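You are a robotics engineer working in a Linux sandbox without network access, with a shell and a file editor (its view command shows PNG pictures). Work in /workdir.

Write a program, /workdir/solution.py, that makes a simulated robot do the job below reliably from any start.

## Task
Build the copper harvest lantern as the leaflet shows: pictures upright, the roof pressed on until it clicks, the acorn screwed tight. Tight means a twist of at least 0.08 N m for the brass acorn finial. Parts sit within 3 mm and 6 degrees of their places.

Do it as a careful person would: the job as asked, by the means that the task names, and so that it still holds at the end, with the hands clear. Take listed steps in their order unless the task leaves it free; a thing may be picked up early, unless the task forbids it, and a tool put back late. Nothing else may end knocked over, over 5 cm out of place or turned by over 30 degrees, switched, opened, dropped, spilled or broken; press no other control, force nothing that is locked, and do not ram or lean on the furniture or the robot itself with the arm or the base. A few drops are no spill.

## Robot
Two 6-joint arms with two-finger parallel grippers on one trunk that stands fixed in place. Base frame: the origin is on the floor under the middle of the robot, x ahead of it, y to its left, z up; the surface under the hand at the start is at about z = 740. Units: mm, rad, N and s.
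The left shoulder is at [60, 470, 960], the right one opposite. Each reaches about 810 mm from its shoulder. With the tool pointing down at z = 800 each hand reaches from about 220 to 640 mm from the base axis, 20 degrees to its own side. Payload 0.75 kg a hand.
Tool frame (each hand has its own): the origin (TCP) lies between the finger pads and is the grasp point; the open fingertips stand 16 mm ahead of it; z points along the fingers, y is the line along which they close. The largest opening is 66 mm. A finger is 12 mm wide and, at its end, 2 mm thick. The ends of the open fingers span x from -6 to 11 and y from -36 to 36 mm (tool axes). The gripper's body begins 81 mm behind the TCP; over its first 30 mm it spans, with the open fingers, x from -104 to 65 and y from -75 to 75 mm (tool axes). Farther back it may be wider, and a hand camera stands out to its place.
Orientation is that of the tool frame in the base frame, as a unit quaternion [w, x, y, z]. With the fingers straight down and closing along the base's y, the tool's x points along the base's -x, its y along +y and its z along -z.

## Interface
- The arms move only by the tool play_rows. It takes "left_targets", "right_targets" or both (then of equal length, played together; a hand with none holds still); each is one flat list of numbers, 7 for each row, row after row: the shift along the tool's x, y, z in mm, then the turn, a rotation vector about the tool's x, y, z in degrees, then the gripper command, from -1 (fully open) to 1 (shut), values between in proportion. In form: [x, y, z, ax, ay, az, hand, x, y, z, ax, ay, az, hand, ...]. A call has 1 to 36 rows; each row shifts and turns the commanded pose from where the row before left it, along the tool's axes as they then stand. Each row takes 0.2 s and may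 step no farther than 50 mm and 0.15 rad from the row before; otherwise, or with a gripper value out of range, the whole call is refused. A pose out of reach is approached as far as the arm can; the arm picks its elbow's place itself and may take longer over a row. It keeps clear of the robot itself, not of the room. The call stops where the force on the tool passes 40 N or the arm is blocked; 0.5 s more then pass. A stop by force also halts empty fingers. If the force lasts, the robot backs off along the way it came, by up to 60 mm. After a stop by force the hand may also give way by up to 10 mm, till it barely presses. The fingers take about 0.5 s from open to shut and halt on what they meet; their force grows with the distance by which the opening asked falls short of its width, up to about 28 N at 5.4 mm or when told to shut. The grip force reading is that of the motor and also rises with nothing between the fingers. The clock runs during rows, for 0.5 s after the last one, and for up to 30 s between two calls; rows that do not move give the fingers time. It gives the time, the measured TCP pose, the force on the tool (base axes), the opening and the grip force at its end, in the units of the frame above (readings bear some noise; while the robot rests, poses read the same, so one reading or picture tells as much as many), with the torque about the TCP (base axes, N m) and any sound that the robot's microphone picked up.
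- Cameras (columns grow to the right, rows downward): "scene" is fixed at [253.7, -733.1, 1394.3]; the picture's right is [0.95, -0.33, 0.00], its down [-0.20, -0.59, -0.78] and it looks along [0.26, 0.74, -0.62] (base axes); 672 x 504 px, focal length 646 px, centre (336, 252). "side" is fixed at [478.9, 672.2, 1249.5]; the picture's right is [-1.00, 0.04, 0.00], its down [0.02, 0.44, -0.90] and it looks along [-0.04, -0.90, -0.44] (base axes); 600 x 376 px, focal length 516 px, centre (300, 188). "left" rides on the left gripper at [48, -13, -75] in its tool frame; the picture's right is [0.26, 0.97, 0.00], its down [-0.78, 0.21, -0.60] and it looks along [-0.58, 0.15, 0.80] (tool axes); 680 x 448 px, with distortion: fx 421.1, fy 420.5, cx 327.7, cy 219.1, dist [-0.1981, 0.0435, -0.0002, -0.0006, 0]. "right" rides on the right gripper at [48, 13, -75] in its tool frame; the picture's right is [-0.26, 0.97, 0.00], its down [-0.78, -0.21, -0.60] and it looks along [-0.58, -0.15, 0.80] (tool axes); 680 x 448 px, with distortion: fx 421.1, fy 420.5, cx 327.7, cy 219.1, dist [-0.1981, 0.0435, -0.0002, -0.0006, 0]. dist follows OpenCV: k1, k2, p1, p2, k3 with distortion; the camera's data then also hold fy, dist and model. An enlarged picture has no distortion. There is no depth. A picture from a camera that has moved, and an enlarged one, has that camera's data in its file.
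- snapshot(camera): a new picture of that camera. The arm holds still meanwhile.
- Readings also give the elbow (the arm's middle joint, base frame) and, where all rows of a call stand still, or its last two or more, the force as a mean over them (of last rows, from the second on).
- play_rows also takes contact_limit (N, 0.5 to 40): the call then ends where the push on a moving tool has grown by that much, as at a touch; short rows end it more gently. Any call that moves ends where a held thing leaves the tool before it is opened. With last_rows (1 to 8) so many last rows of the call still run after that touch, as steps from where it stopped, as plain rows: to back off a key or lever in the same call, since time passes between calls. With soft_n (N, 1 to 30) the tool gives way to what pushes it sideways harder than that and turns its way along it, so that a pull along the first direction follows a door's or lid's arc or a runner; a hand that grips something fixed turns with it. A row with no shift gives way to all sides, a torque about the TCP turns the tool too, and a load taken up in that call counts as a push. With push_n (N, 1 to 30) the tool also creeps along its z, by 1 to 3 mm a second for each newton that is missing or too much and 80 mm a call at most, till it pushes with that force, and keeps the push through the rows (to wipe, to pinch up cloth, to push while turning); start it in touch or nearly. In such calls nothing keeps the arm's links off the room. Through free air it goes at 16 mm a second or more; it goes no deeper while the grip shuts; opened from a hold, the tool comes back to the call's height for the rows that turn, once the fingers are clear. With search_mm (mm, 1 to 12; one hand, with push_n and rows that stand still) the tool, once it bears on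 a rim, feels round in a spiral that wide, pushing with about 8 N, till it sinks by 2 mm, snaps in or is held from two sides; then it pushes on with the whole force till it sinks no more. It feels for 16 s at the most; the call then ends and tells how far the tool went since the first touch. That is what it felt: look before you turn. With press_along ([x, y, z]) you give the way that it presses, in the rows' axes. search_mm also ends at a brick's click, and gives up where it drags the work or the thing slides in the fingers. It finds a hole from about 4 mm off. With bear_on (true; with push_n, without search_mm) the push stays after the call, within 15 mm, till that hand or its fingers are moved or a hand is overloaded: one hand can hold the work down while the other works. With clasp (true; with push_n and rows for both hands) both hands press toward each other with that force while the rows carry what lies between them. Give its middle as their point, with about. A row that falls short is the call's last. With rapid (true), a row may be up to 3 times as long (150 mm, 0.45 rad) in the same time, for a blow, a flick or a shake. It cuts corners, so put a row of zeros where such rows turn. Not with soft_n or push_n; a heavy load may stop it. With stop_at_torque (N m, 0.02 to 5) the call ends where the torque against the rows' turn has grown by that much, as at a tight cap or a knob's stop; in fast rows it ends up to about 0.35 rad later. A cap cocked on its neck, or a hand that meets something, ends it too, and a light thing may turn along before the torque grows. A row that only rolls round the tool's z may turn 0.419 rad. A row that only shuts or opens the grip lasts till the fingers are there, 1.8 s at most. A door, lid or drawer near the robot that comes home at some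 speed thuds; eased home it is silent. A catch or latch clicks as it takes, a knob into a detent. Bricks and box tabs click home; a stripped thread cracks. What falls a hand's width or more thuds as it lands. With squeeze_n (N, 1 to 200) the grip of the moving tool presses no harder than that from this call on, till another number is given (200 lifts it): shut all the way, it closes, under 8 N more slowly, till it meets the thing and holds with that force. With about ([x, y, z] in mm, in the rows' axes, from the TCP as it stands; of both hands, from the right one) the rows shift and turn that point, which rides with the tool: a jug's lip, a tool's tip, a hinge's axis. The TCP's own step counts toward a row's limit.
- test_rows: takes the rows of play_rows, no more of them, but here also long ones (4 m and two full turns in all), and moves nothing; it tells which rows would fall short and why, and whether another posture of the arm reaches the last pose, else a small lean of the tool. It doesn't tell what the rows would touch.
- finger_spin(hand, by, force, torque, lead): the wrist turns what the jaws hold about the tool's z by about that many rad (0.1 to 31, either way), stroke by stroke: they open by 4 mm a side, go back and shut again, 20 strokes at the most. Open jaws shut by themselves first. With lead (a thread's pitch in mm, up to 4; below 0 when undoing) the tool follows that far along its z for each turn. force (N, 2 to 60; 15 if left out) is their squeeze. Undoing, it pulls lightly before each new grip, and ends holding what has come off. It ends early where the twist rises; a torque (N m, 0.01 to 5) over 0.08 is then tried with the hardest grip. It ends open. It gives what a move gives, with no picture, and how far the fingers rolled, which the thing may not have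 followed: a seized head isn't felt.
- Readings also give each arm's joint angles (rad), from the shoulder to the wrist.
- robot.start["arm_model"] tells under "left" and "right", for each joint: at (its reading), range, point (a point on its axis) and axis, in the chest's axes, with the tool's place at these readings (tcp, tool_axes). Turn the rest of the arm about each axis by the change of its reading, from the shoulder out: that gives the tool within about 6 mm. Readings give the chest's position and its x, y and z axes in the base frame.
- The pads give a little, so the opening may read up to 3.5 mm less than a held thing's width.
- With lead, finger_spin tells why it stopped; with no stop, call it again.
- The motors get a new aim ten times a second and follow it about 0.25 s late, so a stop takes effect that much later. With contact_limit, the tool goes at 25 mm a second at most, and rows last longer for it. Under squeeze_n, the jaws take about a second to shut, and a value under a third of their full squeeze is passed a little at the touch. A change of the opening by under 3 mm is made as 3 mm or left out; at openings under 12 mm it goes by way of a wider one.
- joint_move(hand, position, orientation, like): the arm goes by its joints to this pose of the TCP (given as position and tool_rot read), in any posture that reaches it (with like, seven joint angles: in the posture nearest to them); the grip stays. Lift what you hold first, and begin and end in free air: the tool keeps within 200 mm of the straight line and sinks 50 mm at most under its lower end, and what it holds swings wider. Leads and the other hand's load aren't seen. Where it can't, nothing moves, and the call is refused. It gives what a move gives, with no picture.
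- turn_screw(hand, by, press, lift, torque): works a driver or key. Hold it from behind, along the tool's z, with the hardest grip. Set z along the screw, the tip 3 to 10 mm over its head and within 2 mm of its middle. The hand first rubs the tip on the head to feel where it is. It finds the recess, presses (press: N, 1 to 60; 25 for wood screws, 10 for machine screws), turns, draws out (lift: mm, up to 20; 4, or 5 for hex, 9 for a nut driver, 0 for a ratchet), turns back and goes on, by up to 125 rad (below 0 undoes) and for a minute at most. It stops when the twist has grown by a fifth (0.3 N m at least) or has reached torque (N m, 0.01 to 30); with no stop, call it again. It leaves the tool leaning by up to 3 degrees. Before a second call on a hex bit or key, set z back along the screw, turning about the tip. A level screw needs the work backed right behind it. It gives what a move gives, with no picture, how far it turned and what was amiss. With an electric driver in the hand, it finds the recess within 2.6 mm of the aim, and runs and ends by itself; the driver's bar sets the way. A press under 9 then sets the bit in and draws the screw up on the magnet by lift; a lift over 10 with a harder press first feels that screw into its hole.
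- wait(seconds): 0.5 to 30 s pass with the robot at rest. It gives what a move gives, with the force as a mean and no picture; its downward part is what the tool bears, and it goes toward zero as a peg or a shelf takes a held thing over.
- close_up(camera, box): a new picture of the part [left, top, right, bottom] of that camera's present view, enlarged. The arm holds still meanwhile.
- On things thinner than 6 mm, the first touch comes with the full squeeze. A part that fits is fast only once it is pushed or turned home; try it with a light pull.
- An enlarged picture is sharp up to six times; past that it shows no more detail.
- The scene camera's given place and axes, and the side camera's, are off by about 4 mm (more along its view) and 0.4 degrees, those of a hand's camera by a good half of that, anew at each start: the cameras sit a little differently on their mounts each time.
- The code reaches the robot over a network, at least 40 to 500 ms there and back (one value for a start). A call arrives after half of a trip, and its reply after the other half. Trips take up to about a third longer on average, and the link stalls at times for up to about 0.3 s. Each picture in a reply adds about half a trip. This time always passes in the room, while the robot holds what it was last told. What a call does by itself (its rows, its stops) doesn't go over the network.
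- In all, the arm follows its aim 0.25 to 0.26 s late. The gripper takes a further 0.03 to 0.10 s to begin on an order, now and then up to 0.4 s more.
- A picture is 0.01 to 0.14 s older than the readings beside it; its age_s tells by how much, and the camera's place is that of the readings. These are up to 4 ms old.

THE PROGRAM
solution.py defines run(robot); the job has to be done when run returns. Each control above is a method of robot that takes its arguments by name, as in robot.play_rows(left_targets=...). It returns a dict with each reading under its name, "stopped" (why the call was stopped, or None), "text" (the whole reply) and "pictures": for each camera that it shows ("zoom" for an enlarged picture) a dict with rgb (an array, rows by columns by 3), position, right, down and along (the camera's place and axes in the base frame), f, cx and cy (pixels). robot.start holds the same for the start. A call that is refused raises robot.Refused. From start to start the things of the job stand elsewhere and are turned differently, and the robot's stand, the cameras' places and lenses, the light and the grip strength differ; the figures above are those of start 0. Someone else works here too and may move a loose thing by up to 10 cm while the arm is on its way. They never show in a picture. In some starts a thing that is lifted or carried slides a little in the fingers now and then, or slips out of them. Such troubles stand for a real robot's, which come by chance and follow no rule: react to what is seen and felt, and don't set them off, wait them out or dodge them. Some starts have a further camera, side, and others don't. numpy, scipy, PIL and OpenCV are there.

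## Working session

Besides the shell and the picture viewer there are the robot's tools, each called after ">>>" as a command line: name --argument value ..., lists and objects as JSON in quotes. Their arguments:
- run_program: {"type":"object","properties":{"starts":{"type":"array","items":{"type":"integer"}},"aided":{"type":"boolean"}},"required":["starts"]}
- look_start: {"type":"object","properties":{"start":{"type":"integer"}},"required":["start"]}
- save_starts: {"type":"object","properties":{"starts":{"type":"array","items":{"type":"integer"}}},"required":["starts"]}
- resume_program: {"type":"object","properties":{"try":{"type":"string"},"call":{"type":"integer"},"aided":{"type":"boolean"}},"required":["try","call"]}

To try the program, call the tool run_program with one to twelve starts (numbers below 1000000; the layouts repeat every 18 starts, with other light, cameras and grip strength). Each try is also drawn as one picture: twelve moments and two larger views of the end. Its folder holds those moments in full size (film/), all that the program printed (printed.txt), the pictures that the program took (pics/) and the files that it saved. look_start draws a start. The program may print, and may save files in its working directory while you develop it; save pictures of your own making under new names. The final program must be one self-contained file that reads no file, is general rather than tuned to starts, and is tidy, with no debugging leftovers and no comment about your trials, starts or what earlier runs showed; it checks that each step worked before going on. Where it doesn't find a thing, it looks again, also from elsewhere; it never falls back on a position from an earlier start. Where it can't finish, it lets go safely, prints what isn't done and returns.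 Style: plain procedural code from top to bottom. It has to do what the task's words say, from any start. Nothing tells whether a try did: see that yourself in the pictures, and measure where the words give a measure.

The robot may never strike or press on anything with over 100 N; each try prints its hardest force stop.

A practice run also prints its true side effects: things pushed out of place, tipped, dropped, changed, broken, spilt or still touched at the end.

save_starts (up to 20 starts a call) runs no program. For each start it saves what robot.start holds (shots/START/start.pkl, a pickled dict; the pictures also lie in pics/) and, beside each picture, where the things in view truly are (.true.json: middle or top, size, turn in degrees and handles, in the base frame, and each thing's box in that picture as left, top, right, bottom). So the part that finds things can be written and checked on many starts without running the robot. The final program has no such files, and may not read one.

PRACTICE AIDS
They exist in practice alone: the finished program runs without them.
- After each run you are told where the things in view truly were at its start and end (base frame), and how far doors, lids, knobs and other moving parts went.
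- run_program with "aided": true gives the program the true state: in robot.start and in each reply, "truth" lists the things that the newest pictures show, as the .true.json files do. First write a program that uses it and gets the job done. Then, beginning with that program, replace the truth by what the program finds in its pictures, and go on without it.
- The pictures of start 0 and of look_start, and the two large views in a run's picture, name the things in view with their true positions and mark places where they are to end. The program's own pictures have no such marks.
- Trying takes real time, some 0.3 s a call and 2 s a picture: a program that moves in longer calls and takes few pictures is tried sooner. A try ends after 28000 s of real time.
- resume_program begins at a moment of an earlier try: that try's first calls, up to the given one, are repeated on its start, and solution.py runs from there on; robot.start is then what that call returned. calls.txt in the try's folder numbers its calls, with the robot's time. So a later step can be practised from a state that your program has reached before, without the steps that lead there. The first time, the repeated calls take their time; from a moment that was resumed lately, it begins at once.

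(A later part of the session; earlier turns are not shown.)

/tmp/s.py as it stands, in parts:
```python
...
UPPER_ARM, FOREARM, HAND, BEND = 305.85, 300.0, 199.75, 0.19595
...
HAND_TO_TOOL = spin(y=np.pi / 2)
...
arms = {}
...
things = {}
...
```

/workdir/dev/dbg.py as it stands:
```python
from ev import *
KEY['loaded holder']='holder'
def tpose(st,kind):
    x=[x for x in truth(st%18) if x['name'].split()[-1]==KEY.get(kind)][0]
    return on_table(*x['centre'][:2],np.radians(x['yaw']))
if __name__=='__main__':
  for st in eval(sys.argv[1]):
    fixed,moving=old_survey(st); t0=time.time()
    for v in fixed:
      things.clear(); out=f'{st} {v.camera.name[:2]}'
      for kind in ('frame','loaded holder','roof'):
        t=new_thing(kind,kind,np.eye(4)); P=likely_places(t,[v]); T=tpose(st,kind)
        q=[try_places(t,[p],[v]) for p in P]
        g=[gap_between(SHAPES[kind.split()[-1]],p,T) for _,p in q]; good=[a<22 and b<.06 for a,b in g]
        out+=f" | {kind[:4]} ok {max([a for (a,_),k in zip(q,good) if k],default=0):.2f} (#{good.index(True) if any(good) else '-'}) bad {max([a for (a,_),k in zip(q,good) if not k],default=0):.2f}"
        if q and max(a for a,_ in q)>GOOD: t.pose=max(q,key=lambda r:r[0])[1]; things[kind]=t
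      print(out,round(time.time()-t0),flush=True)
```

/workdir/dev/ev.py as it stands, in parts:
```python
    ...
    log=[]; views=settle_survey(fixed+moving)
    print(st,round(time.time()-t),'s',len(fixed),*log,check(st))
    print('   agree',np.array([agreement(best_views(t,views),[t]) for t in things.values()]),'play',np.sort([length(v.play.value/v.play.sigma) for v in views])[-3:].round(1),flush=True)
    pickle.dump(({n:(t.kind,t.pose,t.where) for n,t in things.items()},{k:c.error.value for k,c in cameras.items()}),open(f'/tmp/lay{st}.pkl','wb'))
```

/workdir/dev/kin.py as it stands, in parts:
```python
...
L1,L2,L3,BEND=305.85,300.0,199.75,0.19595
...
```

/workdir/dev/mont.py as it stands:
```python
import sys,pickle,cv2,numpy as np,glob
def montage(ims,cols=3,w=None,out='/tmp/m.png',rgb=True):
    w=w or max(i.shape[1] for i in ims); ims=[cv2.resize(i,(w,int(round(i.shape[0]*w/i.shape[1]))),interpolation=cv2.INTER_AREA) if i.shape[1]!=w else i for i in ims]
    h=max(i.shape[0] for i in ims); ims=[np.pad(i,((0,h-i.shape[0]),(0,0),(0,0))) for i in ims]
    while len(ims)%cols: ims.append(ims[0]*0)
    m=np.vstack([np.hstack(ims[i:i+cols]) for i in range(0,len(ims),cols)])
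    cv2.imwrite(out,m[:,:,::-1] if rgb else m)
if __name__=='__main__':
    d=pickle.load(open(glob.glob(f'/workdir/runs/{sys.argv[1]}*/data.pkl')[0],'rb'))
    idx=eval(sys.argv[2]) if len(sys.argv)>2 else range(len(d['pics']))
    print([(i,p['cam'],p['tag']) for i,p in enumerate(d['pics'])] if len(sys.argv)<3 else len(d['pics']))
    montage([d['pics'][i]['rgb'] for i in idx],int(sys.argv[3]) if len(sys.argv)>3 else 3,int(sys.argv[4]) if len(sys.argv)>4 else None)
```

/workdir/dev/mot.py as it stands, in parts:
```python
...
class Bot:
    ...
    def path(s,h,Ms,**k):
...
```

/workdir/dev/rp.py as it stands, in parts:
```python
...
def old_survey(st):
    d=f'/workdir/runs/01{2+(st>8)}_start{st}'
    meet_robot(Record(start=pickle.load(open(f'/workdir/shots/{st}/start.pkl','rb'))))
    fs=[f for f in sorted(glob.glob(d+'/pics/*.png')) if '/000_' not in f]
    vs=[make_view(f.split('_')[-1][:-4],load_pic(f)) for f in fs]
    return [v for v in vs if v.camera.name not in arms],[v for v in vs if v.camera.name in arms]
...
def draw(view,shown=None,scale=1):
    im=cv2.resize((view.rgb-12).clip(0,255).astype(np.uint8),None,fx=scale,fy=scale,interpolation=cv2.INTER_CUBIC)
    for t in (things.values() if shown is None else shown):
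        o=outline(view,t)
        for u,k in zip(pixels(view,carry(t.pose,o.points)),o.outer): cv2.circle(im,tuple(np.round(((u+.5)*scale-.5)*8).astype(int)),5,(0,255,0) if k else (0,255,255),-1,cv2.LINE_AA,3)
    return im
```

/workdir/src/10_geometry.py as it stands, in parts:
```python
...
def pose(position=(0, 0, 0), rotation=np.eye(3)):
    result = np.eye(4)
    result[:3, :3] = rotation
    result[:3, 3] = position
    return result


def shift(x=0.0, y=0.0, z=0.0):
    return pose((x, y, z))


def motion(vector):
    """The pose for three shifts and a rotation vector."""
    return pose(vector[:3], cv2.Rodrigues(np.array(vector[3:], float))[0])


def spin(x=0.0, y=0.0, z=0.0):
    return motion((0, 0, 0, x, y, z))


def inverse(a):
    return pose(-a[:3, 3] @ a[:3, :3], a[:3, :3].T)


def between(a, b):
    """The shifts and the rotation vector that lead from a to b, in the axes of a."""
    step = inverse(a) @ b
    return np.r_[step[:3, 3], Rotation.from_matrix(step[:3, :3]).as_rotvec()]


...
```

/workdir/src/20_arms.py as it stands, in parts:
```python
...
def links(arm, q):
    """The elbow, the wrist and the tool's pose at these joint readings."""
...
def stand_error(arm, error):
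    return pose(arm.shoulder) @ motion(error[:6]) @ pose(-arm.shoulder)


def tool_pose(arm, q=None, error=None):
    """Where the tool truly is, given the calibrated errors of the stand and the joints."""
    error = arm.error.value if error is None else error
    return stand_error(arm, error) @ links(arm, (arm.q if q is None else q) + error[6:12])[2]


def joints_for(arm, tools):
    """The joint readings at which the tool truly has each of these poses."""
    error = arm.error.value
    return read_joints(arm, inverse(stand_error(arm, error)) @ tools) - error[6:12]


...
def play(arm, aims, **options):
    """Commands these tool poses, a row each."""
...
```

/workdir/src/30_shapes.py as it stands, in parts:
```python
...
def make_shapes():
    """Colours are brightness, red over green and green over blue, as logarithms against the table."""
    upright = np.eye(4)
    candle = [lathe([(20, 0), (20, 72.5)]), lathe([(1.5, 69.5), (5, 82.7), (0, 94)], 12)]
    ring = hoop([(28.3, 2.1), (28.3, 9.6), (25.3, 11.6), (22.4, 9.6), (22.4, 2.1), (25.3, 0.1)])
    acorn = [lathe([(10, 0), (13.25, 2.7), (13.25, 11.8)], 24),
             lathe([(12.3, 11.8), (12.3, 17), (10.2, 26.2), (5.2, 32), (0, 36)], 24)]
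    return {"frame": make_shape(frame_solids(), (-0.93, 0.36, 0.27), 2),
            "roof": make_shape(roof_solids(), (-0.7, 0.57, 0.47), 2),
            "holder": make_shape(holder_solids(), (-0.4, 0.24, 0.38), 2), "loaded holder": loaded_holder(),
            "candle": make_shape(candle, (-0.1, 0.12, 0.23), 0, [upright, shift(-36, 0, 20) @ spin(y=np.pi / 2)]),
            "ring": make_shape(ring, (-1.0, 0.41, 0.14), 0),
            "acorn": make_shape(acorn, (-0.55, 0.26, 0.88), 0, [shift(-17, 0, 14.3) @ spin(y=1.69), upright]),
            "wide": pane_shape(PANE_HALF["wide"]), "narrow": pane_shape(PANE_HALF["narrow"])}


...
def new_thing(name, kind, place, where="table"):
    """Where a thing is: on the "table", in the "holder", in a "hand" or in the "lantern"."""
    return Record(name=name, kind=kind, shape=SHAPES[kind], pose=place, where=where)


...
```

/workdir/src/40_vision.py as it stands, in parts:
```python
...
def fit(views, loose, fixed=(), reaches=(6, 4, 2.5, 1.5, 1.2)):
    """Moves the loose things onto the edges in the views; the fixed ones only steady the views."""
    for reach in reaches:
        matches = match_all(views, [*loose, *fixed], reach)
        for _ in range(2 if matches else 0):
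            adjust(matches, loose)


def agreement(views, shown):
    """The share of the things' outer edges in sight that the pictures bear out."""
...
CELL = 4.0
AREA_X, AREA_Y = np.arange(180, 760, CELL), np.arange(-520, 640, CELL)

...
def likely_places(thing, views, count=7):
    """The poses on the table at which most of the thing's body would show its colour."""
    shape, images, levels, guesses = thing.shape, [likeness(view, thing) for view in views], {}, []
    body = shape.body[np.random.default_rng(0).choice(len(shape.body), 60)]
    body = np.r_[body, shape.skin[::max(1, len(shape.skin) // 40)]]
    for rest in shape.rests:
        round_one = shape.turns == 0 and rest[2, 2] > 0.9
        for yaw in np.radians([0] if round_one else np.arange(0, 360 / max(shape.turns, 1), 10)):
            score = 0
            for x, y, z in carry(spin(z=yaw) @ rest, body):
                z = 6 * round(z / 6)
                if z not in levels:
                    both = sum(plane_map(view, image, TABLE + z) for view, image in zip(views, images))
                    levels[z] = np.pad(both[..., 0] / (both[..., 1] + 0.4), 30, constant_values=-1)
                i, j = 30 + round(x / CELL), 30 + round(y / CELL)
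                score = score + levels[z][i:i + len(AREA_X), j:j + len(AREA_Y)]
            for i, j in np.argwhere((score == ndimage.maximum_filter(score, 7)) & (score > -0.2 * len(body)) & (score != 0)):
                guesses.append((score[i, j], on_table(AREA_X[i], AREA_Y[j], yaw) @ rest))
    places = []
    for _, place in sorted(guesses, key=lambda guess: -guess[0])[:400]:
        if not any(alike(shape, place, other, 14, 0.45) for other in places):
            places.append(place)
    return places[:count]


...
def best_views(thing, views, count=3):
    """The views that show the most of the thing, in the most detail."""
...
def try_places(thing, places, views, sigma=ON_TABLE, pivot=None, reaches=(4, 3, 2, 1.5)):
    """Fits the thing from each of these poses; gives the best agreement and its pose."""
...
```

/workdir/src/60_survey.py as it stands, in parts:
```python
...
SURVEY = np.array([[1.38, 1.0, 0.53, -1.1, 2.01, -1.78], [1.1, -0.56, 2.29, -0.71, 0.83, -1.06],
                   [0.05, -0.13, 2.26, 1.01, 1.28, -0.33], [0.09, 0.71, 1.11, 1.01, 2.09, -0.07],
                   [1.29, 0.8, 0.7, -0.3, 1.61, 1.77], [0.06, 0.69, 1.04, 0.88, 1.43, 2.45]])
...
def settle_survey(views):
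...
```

View /tmp/m.png

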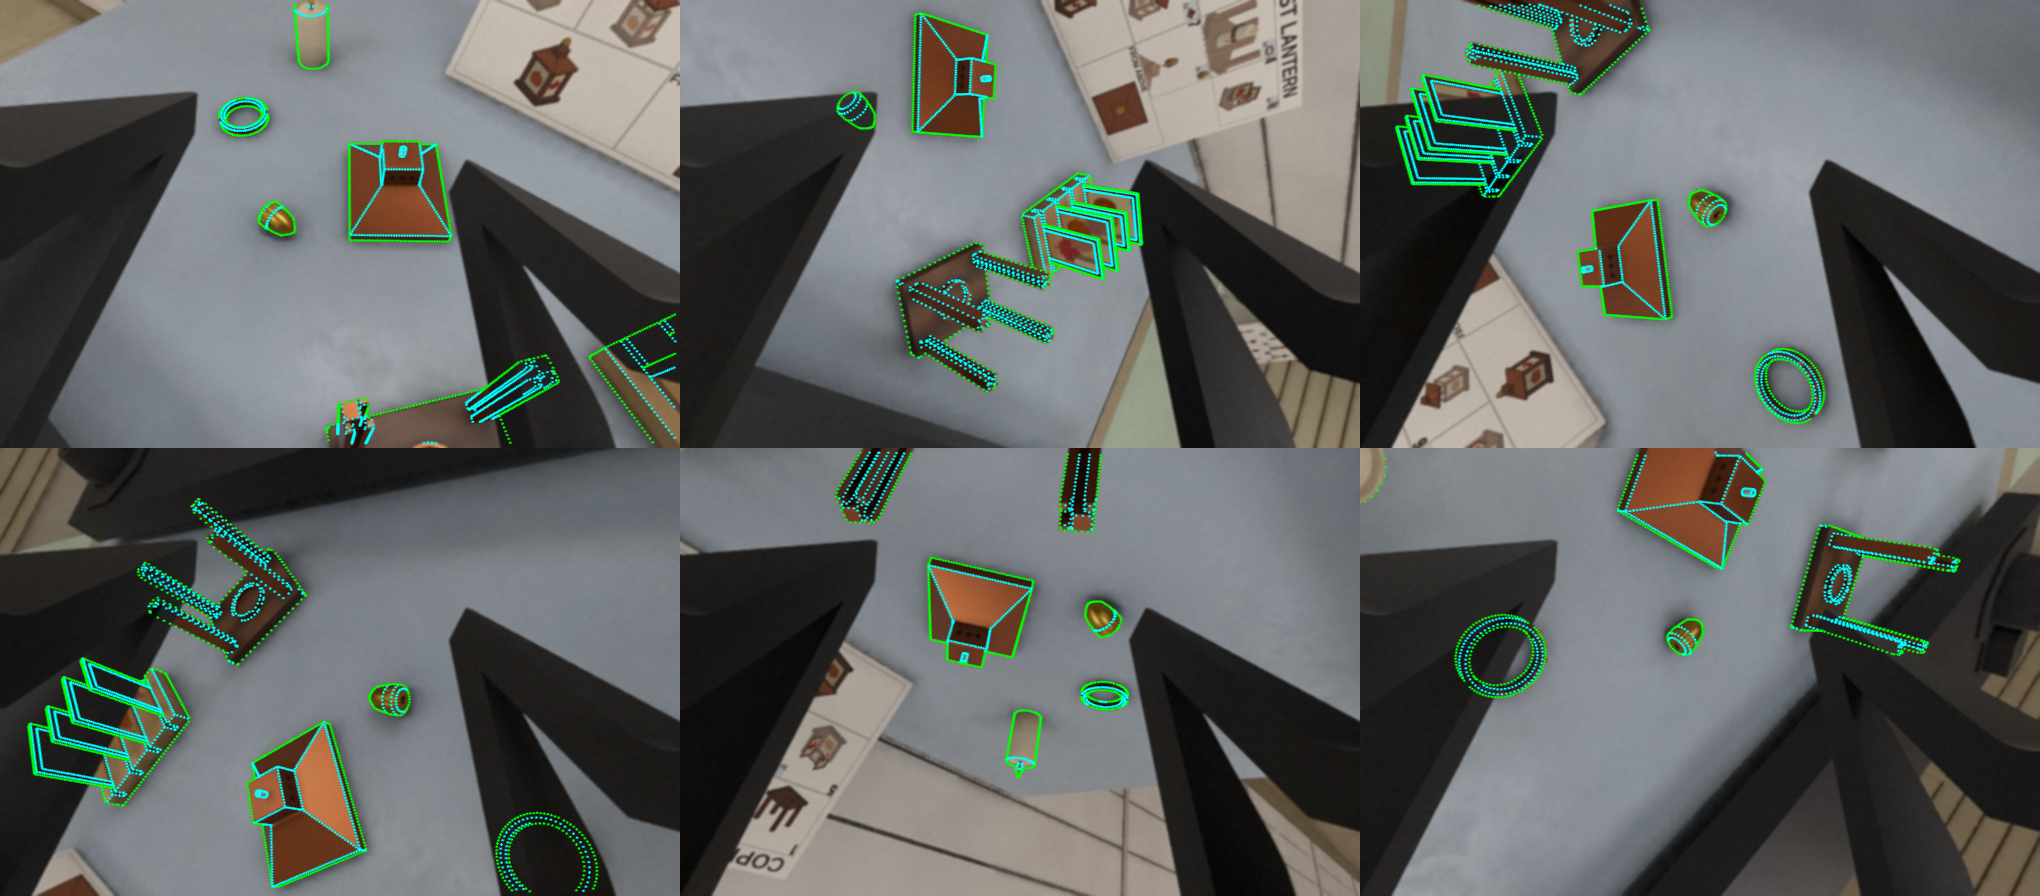

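```bash
cd /workdir; python3 - <<'E'
s=open('src/40_vision.py').read()
s=s.replace("np.arange(180, 760, CELL), np.arange(-520, 640, CELL)","np.arange(188, 740, CELL), np.arange(-460, 560, CELL)")
s=s.replace("(both[..., 1] + 0.4)","(both[..., 1] + 0.2 + 0.15 * len(views))")
open('src/40_vision.py','w').write(s)
s=open('src/30_shapes.py').read()
s=s.replace("(-1.0, 0.41, 0.14)","(-0.9, 0.33, 0.1)")
open('src/30_shapes.py','w').write(s)
s=open('dev/ev.py').read()
s+='''    pickle.dump([(v.camera.name,v.q,v.pose,v.camera.mount,v.camera.error.value) for v in views if v.camera.name in arms],open(f'/tmp/vw{st}.pkl','wb'))
'''
s=s.replace("    print(st,round","    for v in views: v.play.sigma=v.play.sigma*5\n    fit(views,[],list(things.values()),(1.5,1.2))\n    for v in views: v.play.sigma=v.play.sigma/5\n    print(st,round")
s=s.replace("    print('   agree',np.array([agreement(best_views(t,views),[t]) for t in things.values()]),","    print('   agree %.2f'%min([agreement(best_views(t,views),[t]) for t in things.values()]),")
open('dev/ev.py','w').write(s)
E
cd dev; (python3 ev.py "range(0,9)" > /tmp/a.txt 2>&1 &  python3 ev.py "range(9,18)" > /tmp/b.txt; wait); cat /tmp/a.txt /tmp/b.txt | paste - - | awk '{print $1,$5,$(NF-6),$(NF-5),$(NF-4),$(NF-3),$(NF-2),$(NF-1),$NF}'; grep -E "[a-z][0-9]{2,}\." /tmp/a.txt /tmp/b.txt
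cat > d3.py <<'E'
from rp import *
from scipy.optimize import least_squares
old_survey(0)
def gravity(arm,q):
    el,wr,T=links(arm,q); out=[]
    for j in range(6):
        d=np.zeros(6); d[j]=1e-4; e2,w2,T2=links(arm,q+d)
        c=lambda e,w,T:.5*e[2]+.5*w[2]+.8*(T[2,3]-130*T[2,2]-20*T[2,0])
        out.append((c(e2,w2,T2)-c(el,wr,T))/1e-4)
    return np.array(out)/100
models={'base':(0,lambda a,q,x:(q,np.eye(4))),
 'gain':(6,lambda a,q,x:(q+x*.02*(q-[.6,.3,1.3,0,1.5,0]),np.eye(4))),
 'grav':(6,lambda a,q,x:(q+x*.02*gravity(a,q),np.eye(4))),
 'toolrot':(3,lambda a,q,x:(q,shift(z=-200)@spin(*(x*.05))@shift(z=200))),
 'toolrot2':(3,lambda a,q,x:(q,spin(*(x*.05)))),
 'mountrot':(3,lambda a,q,x:(q,shift(48,0,-75)@spin(*(x*.05))@shift(-48,0,75))),
 'sin':(6,lambda a,q,x:(q+x*.02*np.sin(q),np.eye(4)))}
tot={m:[] for m in models}
for st in range(18):
    V=pickle.load(open(f'/tmp/vw{st}.pkl','rb'))
    for n,a in arms.items():
        W=[v for v in V if v[0]==n]
        for m,(k,f) in models.items():
            def res(x,prior=True):
                r=[]
                for _,q,P,M,_ in W:
                    q2,X=f(a,q,x[18:]); d=between(tool_pose(a,q2,x[:18])@X@motion(x[12:18])@M,P)
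                    r+=list(np.r_[d[0]+250*d[4],d[1]-250*d[3],d[2]/2,d[3:]*100]/.3)
                return np.r_[r,x[:18]/a.error.sigma,x[18:]] 
            s=least_squares(res,np.r_[W[0][4],np.zeros(k)],x_scale=np.r_[a.error.sigma,np.ones(k)],max_nfev=6); tot[m].append(2*s.cost)
            if st==14 and n=='left': print(m,round(2*s.cost),s.x[6:12]*57,s.x[18:])
for m in tot: print(m,np.round(tot[m]).astype(int))
E
python3 d3.py
```

```text
0 n=10 agree 0.80 play [2.5 2.7 3. ]
1 n=10 aco1.2 agree 0.71 play [1.4 1.6 1.7]
2 n=10 agree 0.75 play [2.6 2.6 3. ]
3 n=10 agree 0.80 play [2.4 2.6 3. ]
4 n=10 agree 0.77 play [1.9 1.9 2. ]
5 n=10 aco0.9 agree 0.75 play [1.8 1.8 1.9]
6 n=10 aco1.4 agree 0.81 play [1.9 2. 2.8]
7 n=10 aco0.6 agree 0.79 play [1.4 1.4 1.4]
8 n=10 aco0.2 agree 0.73 play [1.6 2.2 2.4]
9 n=10 aco1.2 agree 0.80 play [1.2 1.2 1.4]
10 n=10 agree 0.74 play [1.8 1.8 3. ]
11 n=10 aco0.6 agree 0.72 play [2.4 2.5 2.9]
12 n=10 agree 0.62 play [1.8 2. 2. ]
13 n=10 aco0.9 agree 0.83 play [2.1 2.3 2.4]
14 n=10 aco1.7 agree 0.85 play [6. 6.3 8.6]
15 n=10 aco0.7 agree 0.79 play [1.7 1.8 2.4]
16 n=10 aco0.6 agree 0.81 play [2.6 3.5 3.6]
17 n=10 aco1.2 agree 0.80 play [1.4 1.5 1.8]
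/tmp/b.txt:12 19 s 2 n=10 off[-1.46 -1.46] fra0.8/0.1 hol0.1/0.2 wid0.1/0.2 wid0.8/0.1 nar0.1/0.2 nar0.3/0.2 roo1.3/-0.6 can1.4 rin360.3 aco0.5
base 223 [ 1.95 -0.41  0.07 -6.64  3.88  5.43] []
gain 157 [ 1.86 -0.02 -0.42 -6.68  3.86  5.27] [-0.32 -0.13  0.12  0.03  0.18  0.23]
grav 205 [ 1.92  0.26  0.76 -6.62  3.88  5.4 ] [-0.    0.04  0.21 -0.09 -0.79  0.31]
toolrot 221 [ 1.95 -0.41  0.07 -6.64  3.88  2.73] [ 0.05 -0.05 -0.96]
toolrot2 221 [ 1.95 -0.41  0.07 -6.64  3.88  2.73] [ 0.04 -0.06 -0.96]
mountrot 222 [ 1.95 -0.41  0.07 -6.64  3.88  3.73] [ 0.05 -0.06 -0.6 ]
sin 113 [ 1.98  0.09  1.1  -6.82  3.36  5.44] [-0.37 -0.33 -1.7  -0.02  0.43  0.4 ]
base [ 31   9  12   7  18  28   6  13  10   8  15   6  10  16   6  13  11  13   5   7   9   9  18  22  20  22   9  20 223   4   7  13  16  17  10  11]
gain [ 25   8  12   6  15  24   5   9   8   7  11   5   8  11   5  11  10  10   4   5   8   7  15  17  18  21   7  18 157   4   6  11  13  14   9   8]
grav [ 26   9  11   6  15  18   6   9  10   8  13   6   8  10   5  11   8  12   5   6   8   8  15  18  17  20   6  17 205   4   5  12  14  16   7   9]
toolrot [ 29   8  11   6  17  28   6  12  10   7  14   6   9  14   5  11  10  12   4   6   9   8  17  20  16  22   8  19 221   4   6  12  15  16  10  10]
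toolrot2 [ 29   8  11   6  17  28   6  12  10   7  14   6  10  15   5  12  10  13   4   6   9   9  17  20  16  22   8  19 221   4   6  12  15  16  10  10]
mountrot [ 30   8  12   7  17  28   5  12  10   7  14   6   9  14   5  12   9  12   4   6   8   8  17  19  16  22   7  19 222   4   6  12  15  16  10  10]
sin [ 25   7  10   6  13  20   5  10   9   7  13   6   8  10   5  11   8   9   5   5   8   7  15  17  15  16   6  15 113   3   5  11  13  14   7   8]
```

```bash
cd /workdir/dev; cat > d2.py <<'E'
from dbg import *
import rp
st=12; fixed,moving=old_survey(st); f0=rp.find
def spy(n,k,views,*a):
    if k=='ring':
        t=new_thing(k,k,np.eye(4)); P=likely_places(t,views)
        print(list(things),[(p[:3,3].round(),round(try_places(t,[p],views)[0],2),try_places(t,[p],views)[1][:3,3].round()) for p in P])
    return f0(n,k,views,*a)
rp.find=spy
views=settle_survey(fixed+moving); print(things['ring'].pose)
montage([draw(v) for v in views],4,480)
E
python3 d2.py; python3 - <<'E'
import sys; sys.path.insert(0,'/workdir/dev')
from rp import *
for st in (13,14):
    s=pickle.load(open(f'/workdir/shots/{st}/start.pkl','rb')); old_survey(st)
    for n,a in arms.items(): print(st,n,a.offset[:3,3],Rotation.from_matrix(a.mount[:3,:3]).as_rotvec()*57.3,s['chest position'],s['pictures'][n]['age_s'], s['pictures'][n]['f'],s['pictures'][n].get('dist'))
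E
```

```text
['frame', 'holder', 'first wide pane', 'second wide pane', 'first narrow pane', 'second narrow pane', 'roof', 'candle'] [(array([604., 304., 740.]), np.float64(0.53), array([601., 304., 740.])), (array([712.,  68., 740.]), np.float64(0.15), array([723.,  67., 740.])), (array([444.,  36., 740.]), np.float64(0.47), array([444.,  40., 740.])), (array([392., 484., 740.]), np.float64(0.55), array([371., 478., 740.])), (array([440., -16., 740.]), np.float64(0.57), array([440., -21., 740.])), (array([404.,  40., 740.]), np.float64(0.29), array([410.,  40., 740.])), (array([404., 440., 740.]), np.float64(0.4), array([399., 428., 740.]))]
[[  1.    -0.01  -0.   437.84]
 [  0.01   1.    -0.   -19.43]
 [  0.     0.     1.   739.94]
 [  0.     0.     0.     1.  ]]
13 left [-0.5  -0.32  0.23] [-31.17 -23.97  72.43] [0.1, -0.0, 960.0] 0.037 421.1 [-0.2   0.04 -0.   -0.    0.  ]
13 right [-0.52 -0.96  1.31] [-25.68 -33.38 100.89] [0.1, -0.0, 960.0] 0.043 421.1 [-0.2   0.04 -0.   -0.    0.  ]
14 left [0.49 0.75 0.18] [-31.21 -24.03  72.36] [-0.1, 0.1, 960.0] 0.106 421.1 [-0.2   0.04 -0.   -0.    0.  ]
14 right [0.62 0.43 0.94] [-25.72 -33.47 100.83] [-0.1, 0.1, 960.0] 0.106 421.1 [-0.2   0.04 -0.   -0.    0.  ]
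```

View /tmp/m.png

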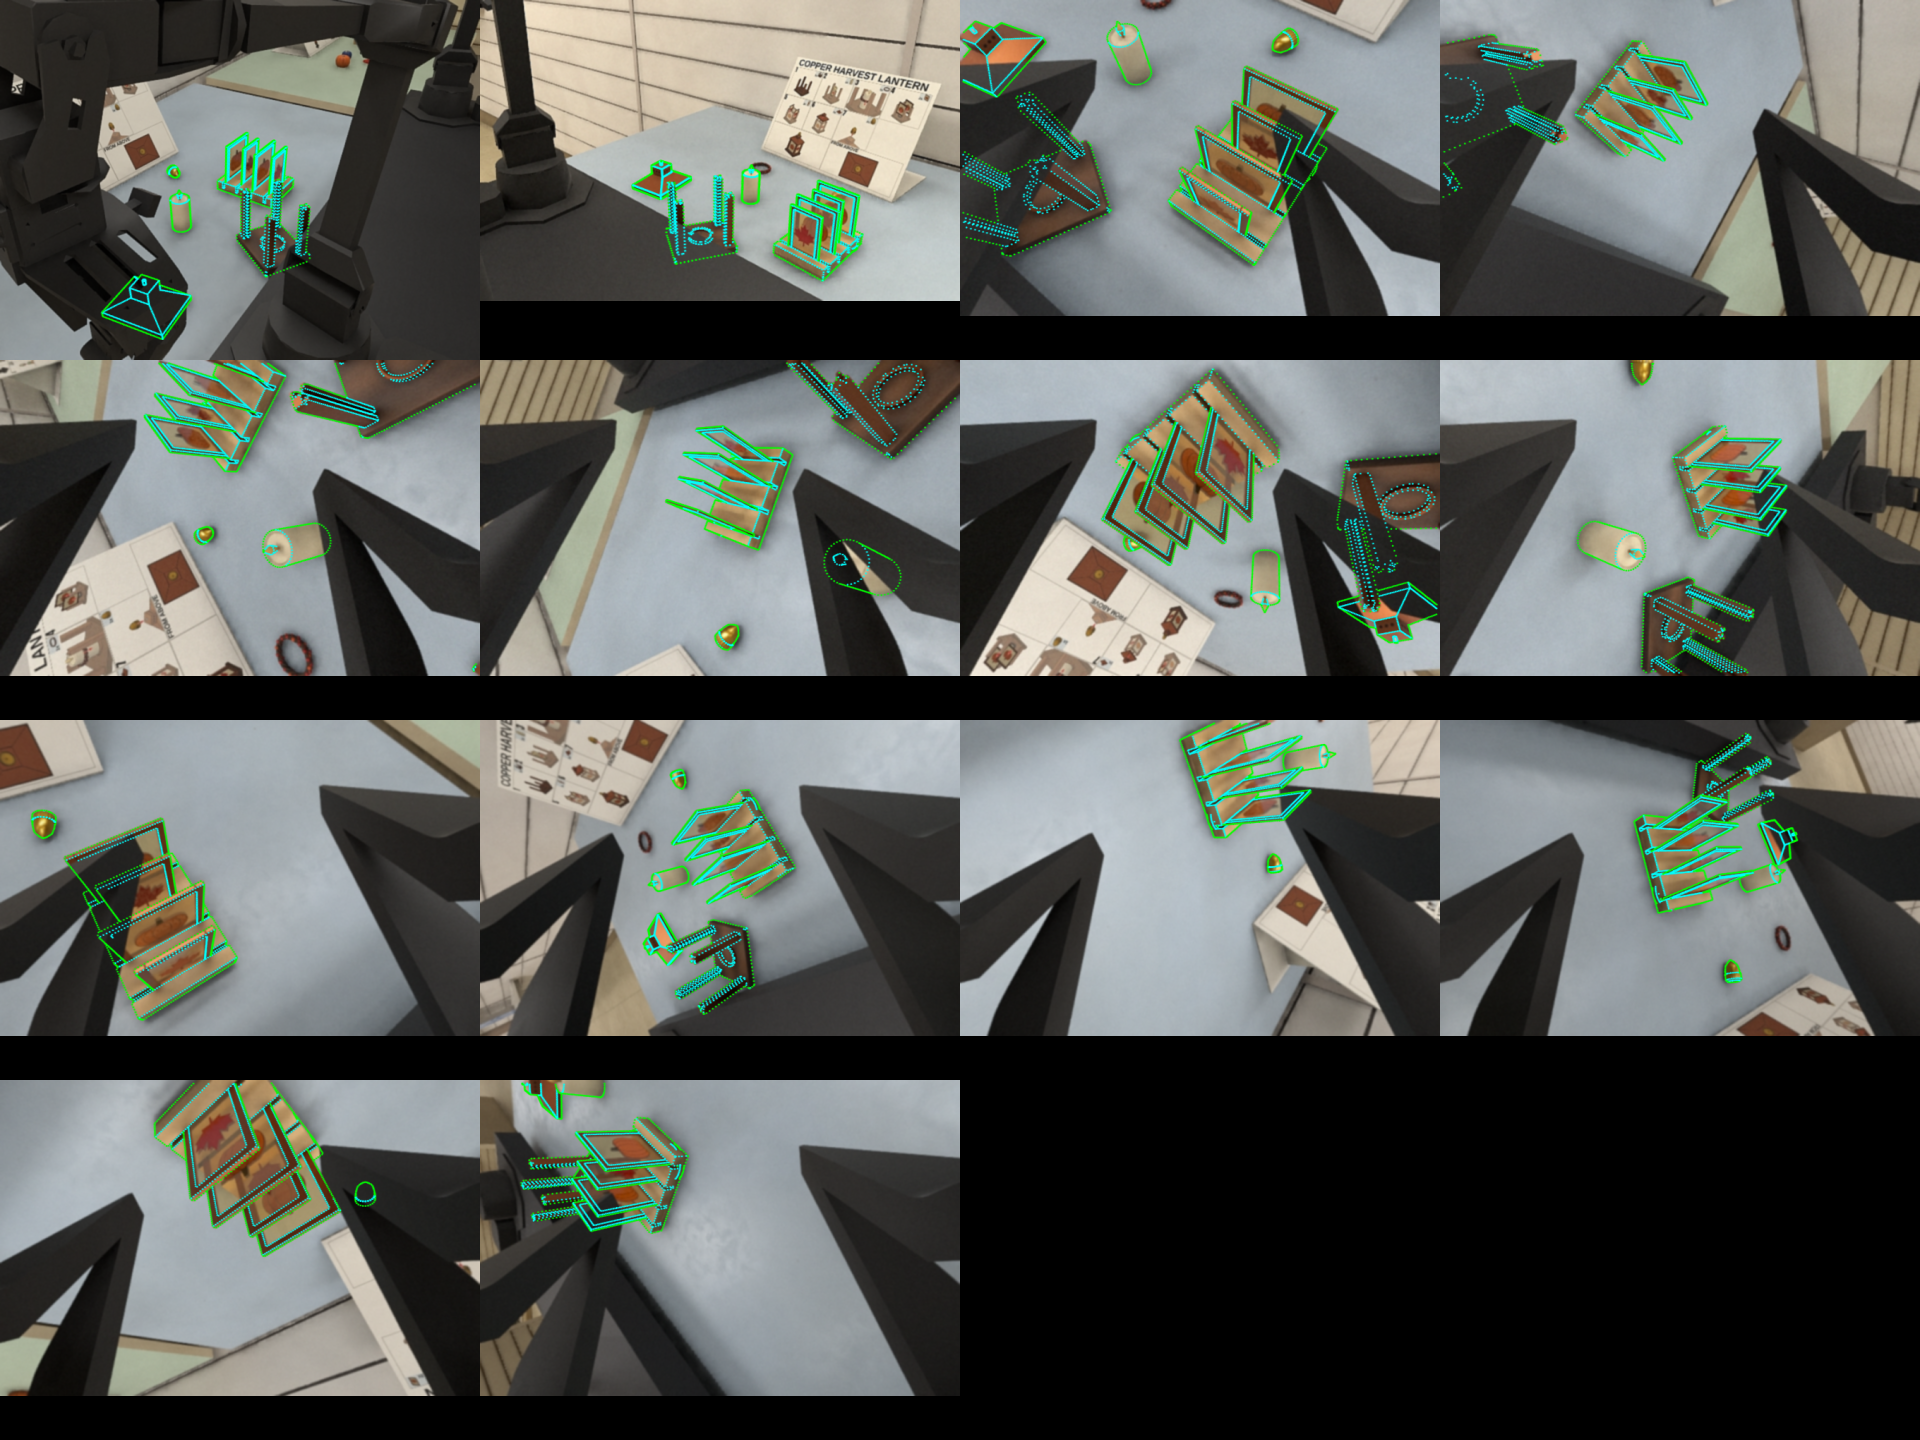

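```bash
cd /workdir/dev; cat > d4.py <<'E'
from rp import *
from scipy.optimize import least_squares
old_survey(0); a=arms['left']
for st in (14,):
    W=[v for v in pickle.load(open(f'/tmp/vw{st}.pkl','rb')) if v[0]=='left']
    prev=np.array([-1.3,-0.3,1.75,0,1.7,0]); S=[]
    for (_,q,P,M,e),g in zip(W,SURVEY):
        q2=joints_for(Record(**{**vars(a),'error':Record(value=e)}),P@inverse(motion(e[12:])@M))
        print((q2-q)*1000,np.sign(q-prev),(q-g)*1000); S.append(np.sign(q-prev)); prev=q
    for name,k,f in (('back',6,lambda q,x,i:q+x*.01*S[i]),):
        def res(x):
            r=[]
            for i,(_,q,P,M,_) in enumerate(W):
                d=between(tool_pose(a,f(q,x[18:],i),x[:18])@motion(x[12:18])@M,P)
                r+=list(np.r_[d[0]+250*d[4],d[1]-250*d[3],d[2]/2,d[3:]*100]/.3)
            return np.r_[r,x[:18]/a.error.sigma,x[18:]] 
        s=least_squares(res,np.r_[W[0][4],np.zeros(k)],x_scale=np.r_[a.error.sigma,np.ones(k)],max_nfev=9); print(name,2*s.cost,s.x[18:],s.x[:18]/a.error.sigma)
E
python3 d4.py; grep age /workdir/runs/013_start14/pics/*left.json | sed 's/.*pics//; s/:{.*age/ /'; cat /workdir/runs/013_start14/calls.txt | head -22 | paste - - - -
```

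```text
[ 0.26 -6.48 10.69  3.49  2.49  6.46] [ 1.  1. -1. -1.  1. -1.] [ 3.42 -2.44  3.72  6.69  3.16 -0.11]
[ -3.57  -1.21   0.74   3.89  -4.96 -10.16] [-1. -1.  1.  1. -1.  1.] [ 5.34  9.24 -7.93 -1.52  6.44  7.93]
[-0.33  2.75 -0.95  0.19  1.37 -3.05] [-1.  1. -1.  1.  1.  1.] [-2.76  7.1  -6.8  -5.97 -8.66 -8.4 ]
[ 0.76  4.08 -3.89  0.22 -3.19  0.57] [ 1.  1. -1.  1.  1.  1.] [-2.24 -7.76  1.4  -3.93 -0.65 -1.63]
[ 0.51 -5.13  5.99  2.98  1.85  3.8 ] [ 1.  1. -1. -1. -1.  1.] [  0.46  14.5  -18.19   7.18   8.52  -2.56]
[  3.09   5.54 -10.66   1.24  -3.02   9.36] [-1. -1.  1.  1. -1.  1.] [-0.71 -6.96 11.61 -6.57 -3.94  1.55]
back 111.4445941247464 [-0.25 -0.44 -0.49 -0.03 -0.17  0.65] [ 1.35 -0.04 -0.47  2.65  0.63 -0.89  2.22 -1.24  0.01 -2.3   1.4   1.83  0.32 -0.59 -0.85  0.54 -0.3  -0.15]
/000_left.json _s": 0.106}
/012_left.json _s": 0.085}
/015_left.json _s": 0.104}
/018_left.json _s": 0.076}
/020_left.json _s": 0.088}
/023_left.json _s": 0.097}
/026_left.json _s": 0.078}
1 6.1 s play_rows	2 7.1 s joint_move	3 11.1 s play_rows	4 12.0 s joint_move
5 12.3 s snapshot	6 12.7 s snapshot	7 22.2 s play_rows	8 23.4 s play_rows
9 23.7 s snapshot	10 27.5 s play_rows	11 27.7 s snapshot	12 34.0 s play_rows
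13 34.3 s snapshot	14 37.0 s play_rows	15 37.2 s snapshot	16 42.8 s play_rows
17 43.0 s snapshot	18 48.3 s play_rows	19 48.5 s snapshot	20 54.2 s play_rows
21 62.2 s play_rows	22 63.5 s play_rows		
```

```bash
cd /workdir/dev; cat > d5.py <<'E'
from rp import *
from scipy.optimize import least_squares
old_survey(0)
def fk(arm,q,X):
    T=pose(arm.shoulder)@spin(z=arm.side*q[0])@X[0]@spin(y=q[1]+BEND)@X[1]@shift(z=UPPER_ARM)@spin(y=q[2]-BEND-np.pi/2)@X[2]@shift(x=FOREARM)@spin(x=arm.side*q[3])@X[3]@spin(y=q[4])@X[4]@spin(x=arm.side*q[5])@HAND_TO_TOOL@shift(z=HAND)
    return T
def solve(a,W,which):
    def res(x):
        X=[np.eye(4)]*5
        if which is not None: X[which[0]]=motion(np.eye(6)[which[1]]*x[18]*(5 if which[1]<3 else .03))
        r=[]
        for _,q,P,M,_ in W:
            d=between(stand_error(a,x)@fk(a,q+x[6:12],X)@motion(x[12:18])@M,P)
            r+=list(np.r_[d[0]+250*d[4],d[1]-250*d[3],d[2]/2,d[3:]*100]/.3)
        return np.r_[r,x[:18]/a.error.sigma,x[18:]]
    s=least_squares(res,np.r_[W[0][4],0],x_scale=np.r_[a.error.sigma,1],max_nfev=6); return 2*s.cost,s.x,(s.fun[:36]**2).sum()
out=[]
for st in range(18):
    V=pickle.load(open(f'/tmp/vw{st}.pkl','rb'))
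    for n,a in arms.items():
        W=[v for v in V if v[0]==n]; c,x,r=solve(a,W,None); out.append((r,st,n,x[6:12]*57.3,x[:3]))
for o in sorted(out,key=lambda o:-o[0])[:9]: print(round(o[0]),*o[1:])
print(np.std([o[3] for o in out],0),np.abs([o[3] for o in out]).max(0))
for st,n in ((14,'left'),(0,'left'),(2,'right')):
  W=[v for v in pickle.load(open(f'/tmp/vw{st}.pkl','rb')) if v[0]==n]
  print(st,sorted([(round(solve(arms[n],W,w)[0]),w) for w in product(range(5),range(6))])[:5])
E
python3 d5.py
```

```text
197 14 left [ 1.96 -0.41  0.07 -6.67  3.9   5.46] [ 7.95  0.68 -0.35]
19 0 left [ 0.94 -0.2  -0.46 -3.43  4.09 -3.2 ] [ 4.86  0.41 -1.24]
18 2 right [-0.35 -0.03  0.22  1.21 -4.65  1.95] [-11.74  -2.54   1.54]
16 12 right [ 0.38  0.08 -0.42 -1.96  0.05  1.41] [-3.91  0.21  1.34]
12 11 right [-0.98  0.15  0.09  3.72 -1.4  -2.82] [-5.84 -3.16  0.84]
10 12 left [-0.26  0.16 -0.3   2.01 -1.79  0.34] [-6.46  2.94  0.77]
10 2 left [-1.13  0.34  0.08  4.35 -0.21 -2.9 ] [3.71 2.75 2.4 ]
9 16 right [-0.71 -0.02 -0.12  2.83 -2.35  3.08] [-5.18 -2.82  1.06]
9 8 right [ 0.08  0.11 -0.26 -0.66  1.77 -2.22] [0.12 1.6  0.65]
[0.66 0.25 0.26 2.5  1.83 2.32] [1.96 0.58 0.58 6.67 4.65 5.46]
14 [(68, (0, 1)), (68, (1, 1)), (68, (2, 1)), (129, (0, 3)), (206, (2, 2))]
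0 [(23, (0, 1)), (23, (1, 1)), (23, (2, 1)), (24, (1, 3)), (24, (3, 5))]
2 [(19, (2, 5)), (19, (3, 5)), (21, (4, 5)), (25, (1, 3)), (25, (3, 1))]
```

```bash
cd /workdir/dev; cat > d6.py <<'E'
exec(open('d5.py').read().split('def solve')[0])
def solve(a,W,ws):
    def res(x):
        X=[np.eye(4)]*5
        for w,v in zip(ws,x[18:]): X[w[0]]=X[w[0]]@motion(np.eye(6)[w[1]]*v*(10 if w[1]<3 else .03))
        r=[]
        for _,q,P,M,_ in W:
            d=between(stand_error(a,x)@fk(a,q+x[6:12],X)@motion(x[12:18])@M,P)
            r+=list(np.r_[d[0]+250*d[4],d[1]-250*d[3],d[2]/2,d[3:]*100]/.3)
        return np.r_[r,x[:18]/a.error.sigma,x[18:]]
    s=least_squares(res,np.r_[W[0][4],np.zeros(len(ws))],x_scale=np.r_[a.error.sigma,np.ones(len(ws))],max_nfev=6); return 2*s.cost,s.x,(s.fun[:36]**2).sum()
W=[v for v in pickle.load(open(f'/tmp/vw14.pkl','rb')) if v[0]=='left']
r=sorted([(round(solve(arms['left'],W,[(0,1),w])[0]),w) for w in product(range(5),range(6))])[:5]; print(r)
c,x,_=solve(arms['left'],W,[(0,1),r[0][1]]); print(x[:3],x[3:12]*57.3,x[12:15],x[18:])
for st in range(18):
    V=pickle.load(open(f'/tmp/vw{st}.pkl','rb'))
    for n,a in arms.items():
        W=[v for v in V if v[0]==n]; c0,_,_=solve(a,W,[]); c,x,r=solve(a,W,[(0,1),(0,0)]); print(st,n[0],round(c0),round(c),x[18:]*10,(x[6:12]*57.3).round(1),end=' | ' if n=='left' else '\n')
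E
python3 d6.py
```

```text
[(61, (0, 3)), (63, (2, 2)), (63, (3, 2)), (65, (0, 5)), (66, (0, 4))]
[ 7.13 -0.46  0.6 ] [ 0.84  0.51 -0.22  1.4  -0.52  0.19 -7.41  3.75  5.07] [ 1.32 -0.61 -1.78] [-0.64 -0.32]
0 l 31 21 [-0.88 -1.07] [ 0.8 -0.2 -0.5 -3.5  4.1 -3.3] | 0 r 9 9 [ 0.03 -0.02] [-1.  -0.1  0.2  3.3  0.6  2.9]
1 l 12 10 [0.61 0.12] [ 0.4 -0.1  0.2 -1.4 -2.1  3.8] | 1 r 7 7 [-0.14  0.2 ] [ 0.   0.2  0.1 -0.5  1.3 -2.5]
2 l 18 14 [-0.83  0.15] [-1.2  0.3  0.1  4.3 -0.2 -3. ] | 2 r 28 25 [-0.68 -0.87] [-0.3  0.   0.2  1.2 -4.7  2. ]
3 l 6 5 [ 0.31 -0.51] [ 0.7  0.1 -0.3 -1.7 -2.   1.1] | 3 r 13 11 [-0.31  0.83] [-0.2 -0.3  0.4  0.2 -1.1 -1.1]
4 l 10 7 [-0.64 -0.21] [ 0.4 -0.3  0.3 -1.1 -1.4 -0.2] | 4 r 8 7 [0.44 0.22] [ 0.5  0.3  0.1 -2.5  0.5  0.8]
5 l 15 14 [-0.24  0.09] [-0.5  0.3  0.   2.5 -0.3  2.3] | 5 r 6 6 [0.25 0.21] [ 0.4  0.2  0.4 -1.9  0.4 -0.2]
6 l 10 8 [ 0.44 -0.01] [ 0.5 -0.1 -0.4 -2.8 -1.9  0.5] | 6 r 16 14 [-0.63 -0.11] [ 0.4 -0.3  0.1 -1.  -3.4  1.2]
7 l 6 4 [-0.45  0.35] [ 0.3  0.1  0.3 -1.8  0.8  2.7] | 7 r 13 12 [0.16 0.47] [ 0.9 -0.1 -0.  -3.   0.2  2.4]
8 l 11 9 [-0.51  0.22] [-0.4 -0.2 -0.3  1.6  1.6 -1.5] | 8 r 13 9 [-0.87 -0.75] [ 0.2  0.1 -0.3 -0.6  1.8 -2.1]
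9 l 5 5 [-0.16  0.5 ] [ 0.3  0.1  0.2 -1.3 -2.2  1.6] | 9 r 7 6 [-0.41 -0.19] [ 0.   0.4 -0.2 -0.   0.7 -2.6]
10 l 9 9 [-0.01  0.24] [ 0.5  0.2  0.1 -1.9 -0.9 -0.7] | 10 r 9 9 [0.25 0.5 ] [ 0.1 -0.1  0.2 -0.8 -1.1 -1.2]
11 l 18 17 [-0.27 -0.31] [-1.6  0.  -0.2  5.6  0.2  1.9] | 11 r 22 18 [0.78 0.3 ] [-1.1  0.1  0.1  3.7 -1.4 -2.9]
12 l 20 14 [-0.95  0.11] [-0.4  0.2 -0.3  2.  -1.8  0.3] | 12 r 22 11 [-1.24  0.4 ] [ 0.5  0.1 -0.4 -1.9  0.1  1.5]
13 l 9 8 [-0.27 -0.27] [-0.4  0.6 -0.2  1.1  1.  -2.5] | 13 r 20 16 [ 0.83 -0.08] [-0.8 -0.  -0.6  3.4 -1.1 -1.3]
14 l 223 68 [-4.72 -0.09] [ 1.4 -0.5  0.1 -6.9  3.9  5. ] | 14 r 4 4 [0.26 0.62] [ 0.3  0.   0.3 -0.8  0.1 -0.4]
15 l 7 5 [ 0.52 -0.02] [ 0.2 -0.2 -0.2 -0.6 -1.3  1.1] | 15 r 13 11 [0.48 0.48] [-0.6  0.4 -0.4  1.8 -2.   3.7]
16 l 16 13 [-0.74  0.34] [-0.2 -0.5 -0.   1.2 -2.8 -3.8] | 16 r 17 14 [0.72 0.7 ] [-0.8 -0.  -0.1  2.8 -2.3  3. ]
17 l 10 8 [0.53 0.12] [ 0.2  0.1  0.1 -0.1 -3.   2.3] | 17 r 11 10 [ 0.32 -0.52] [ 0.4  0.4  0.2 -2.2 -0.4  3.5]
```

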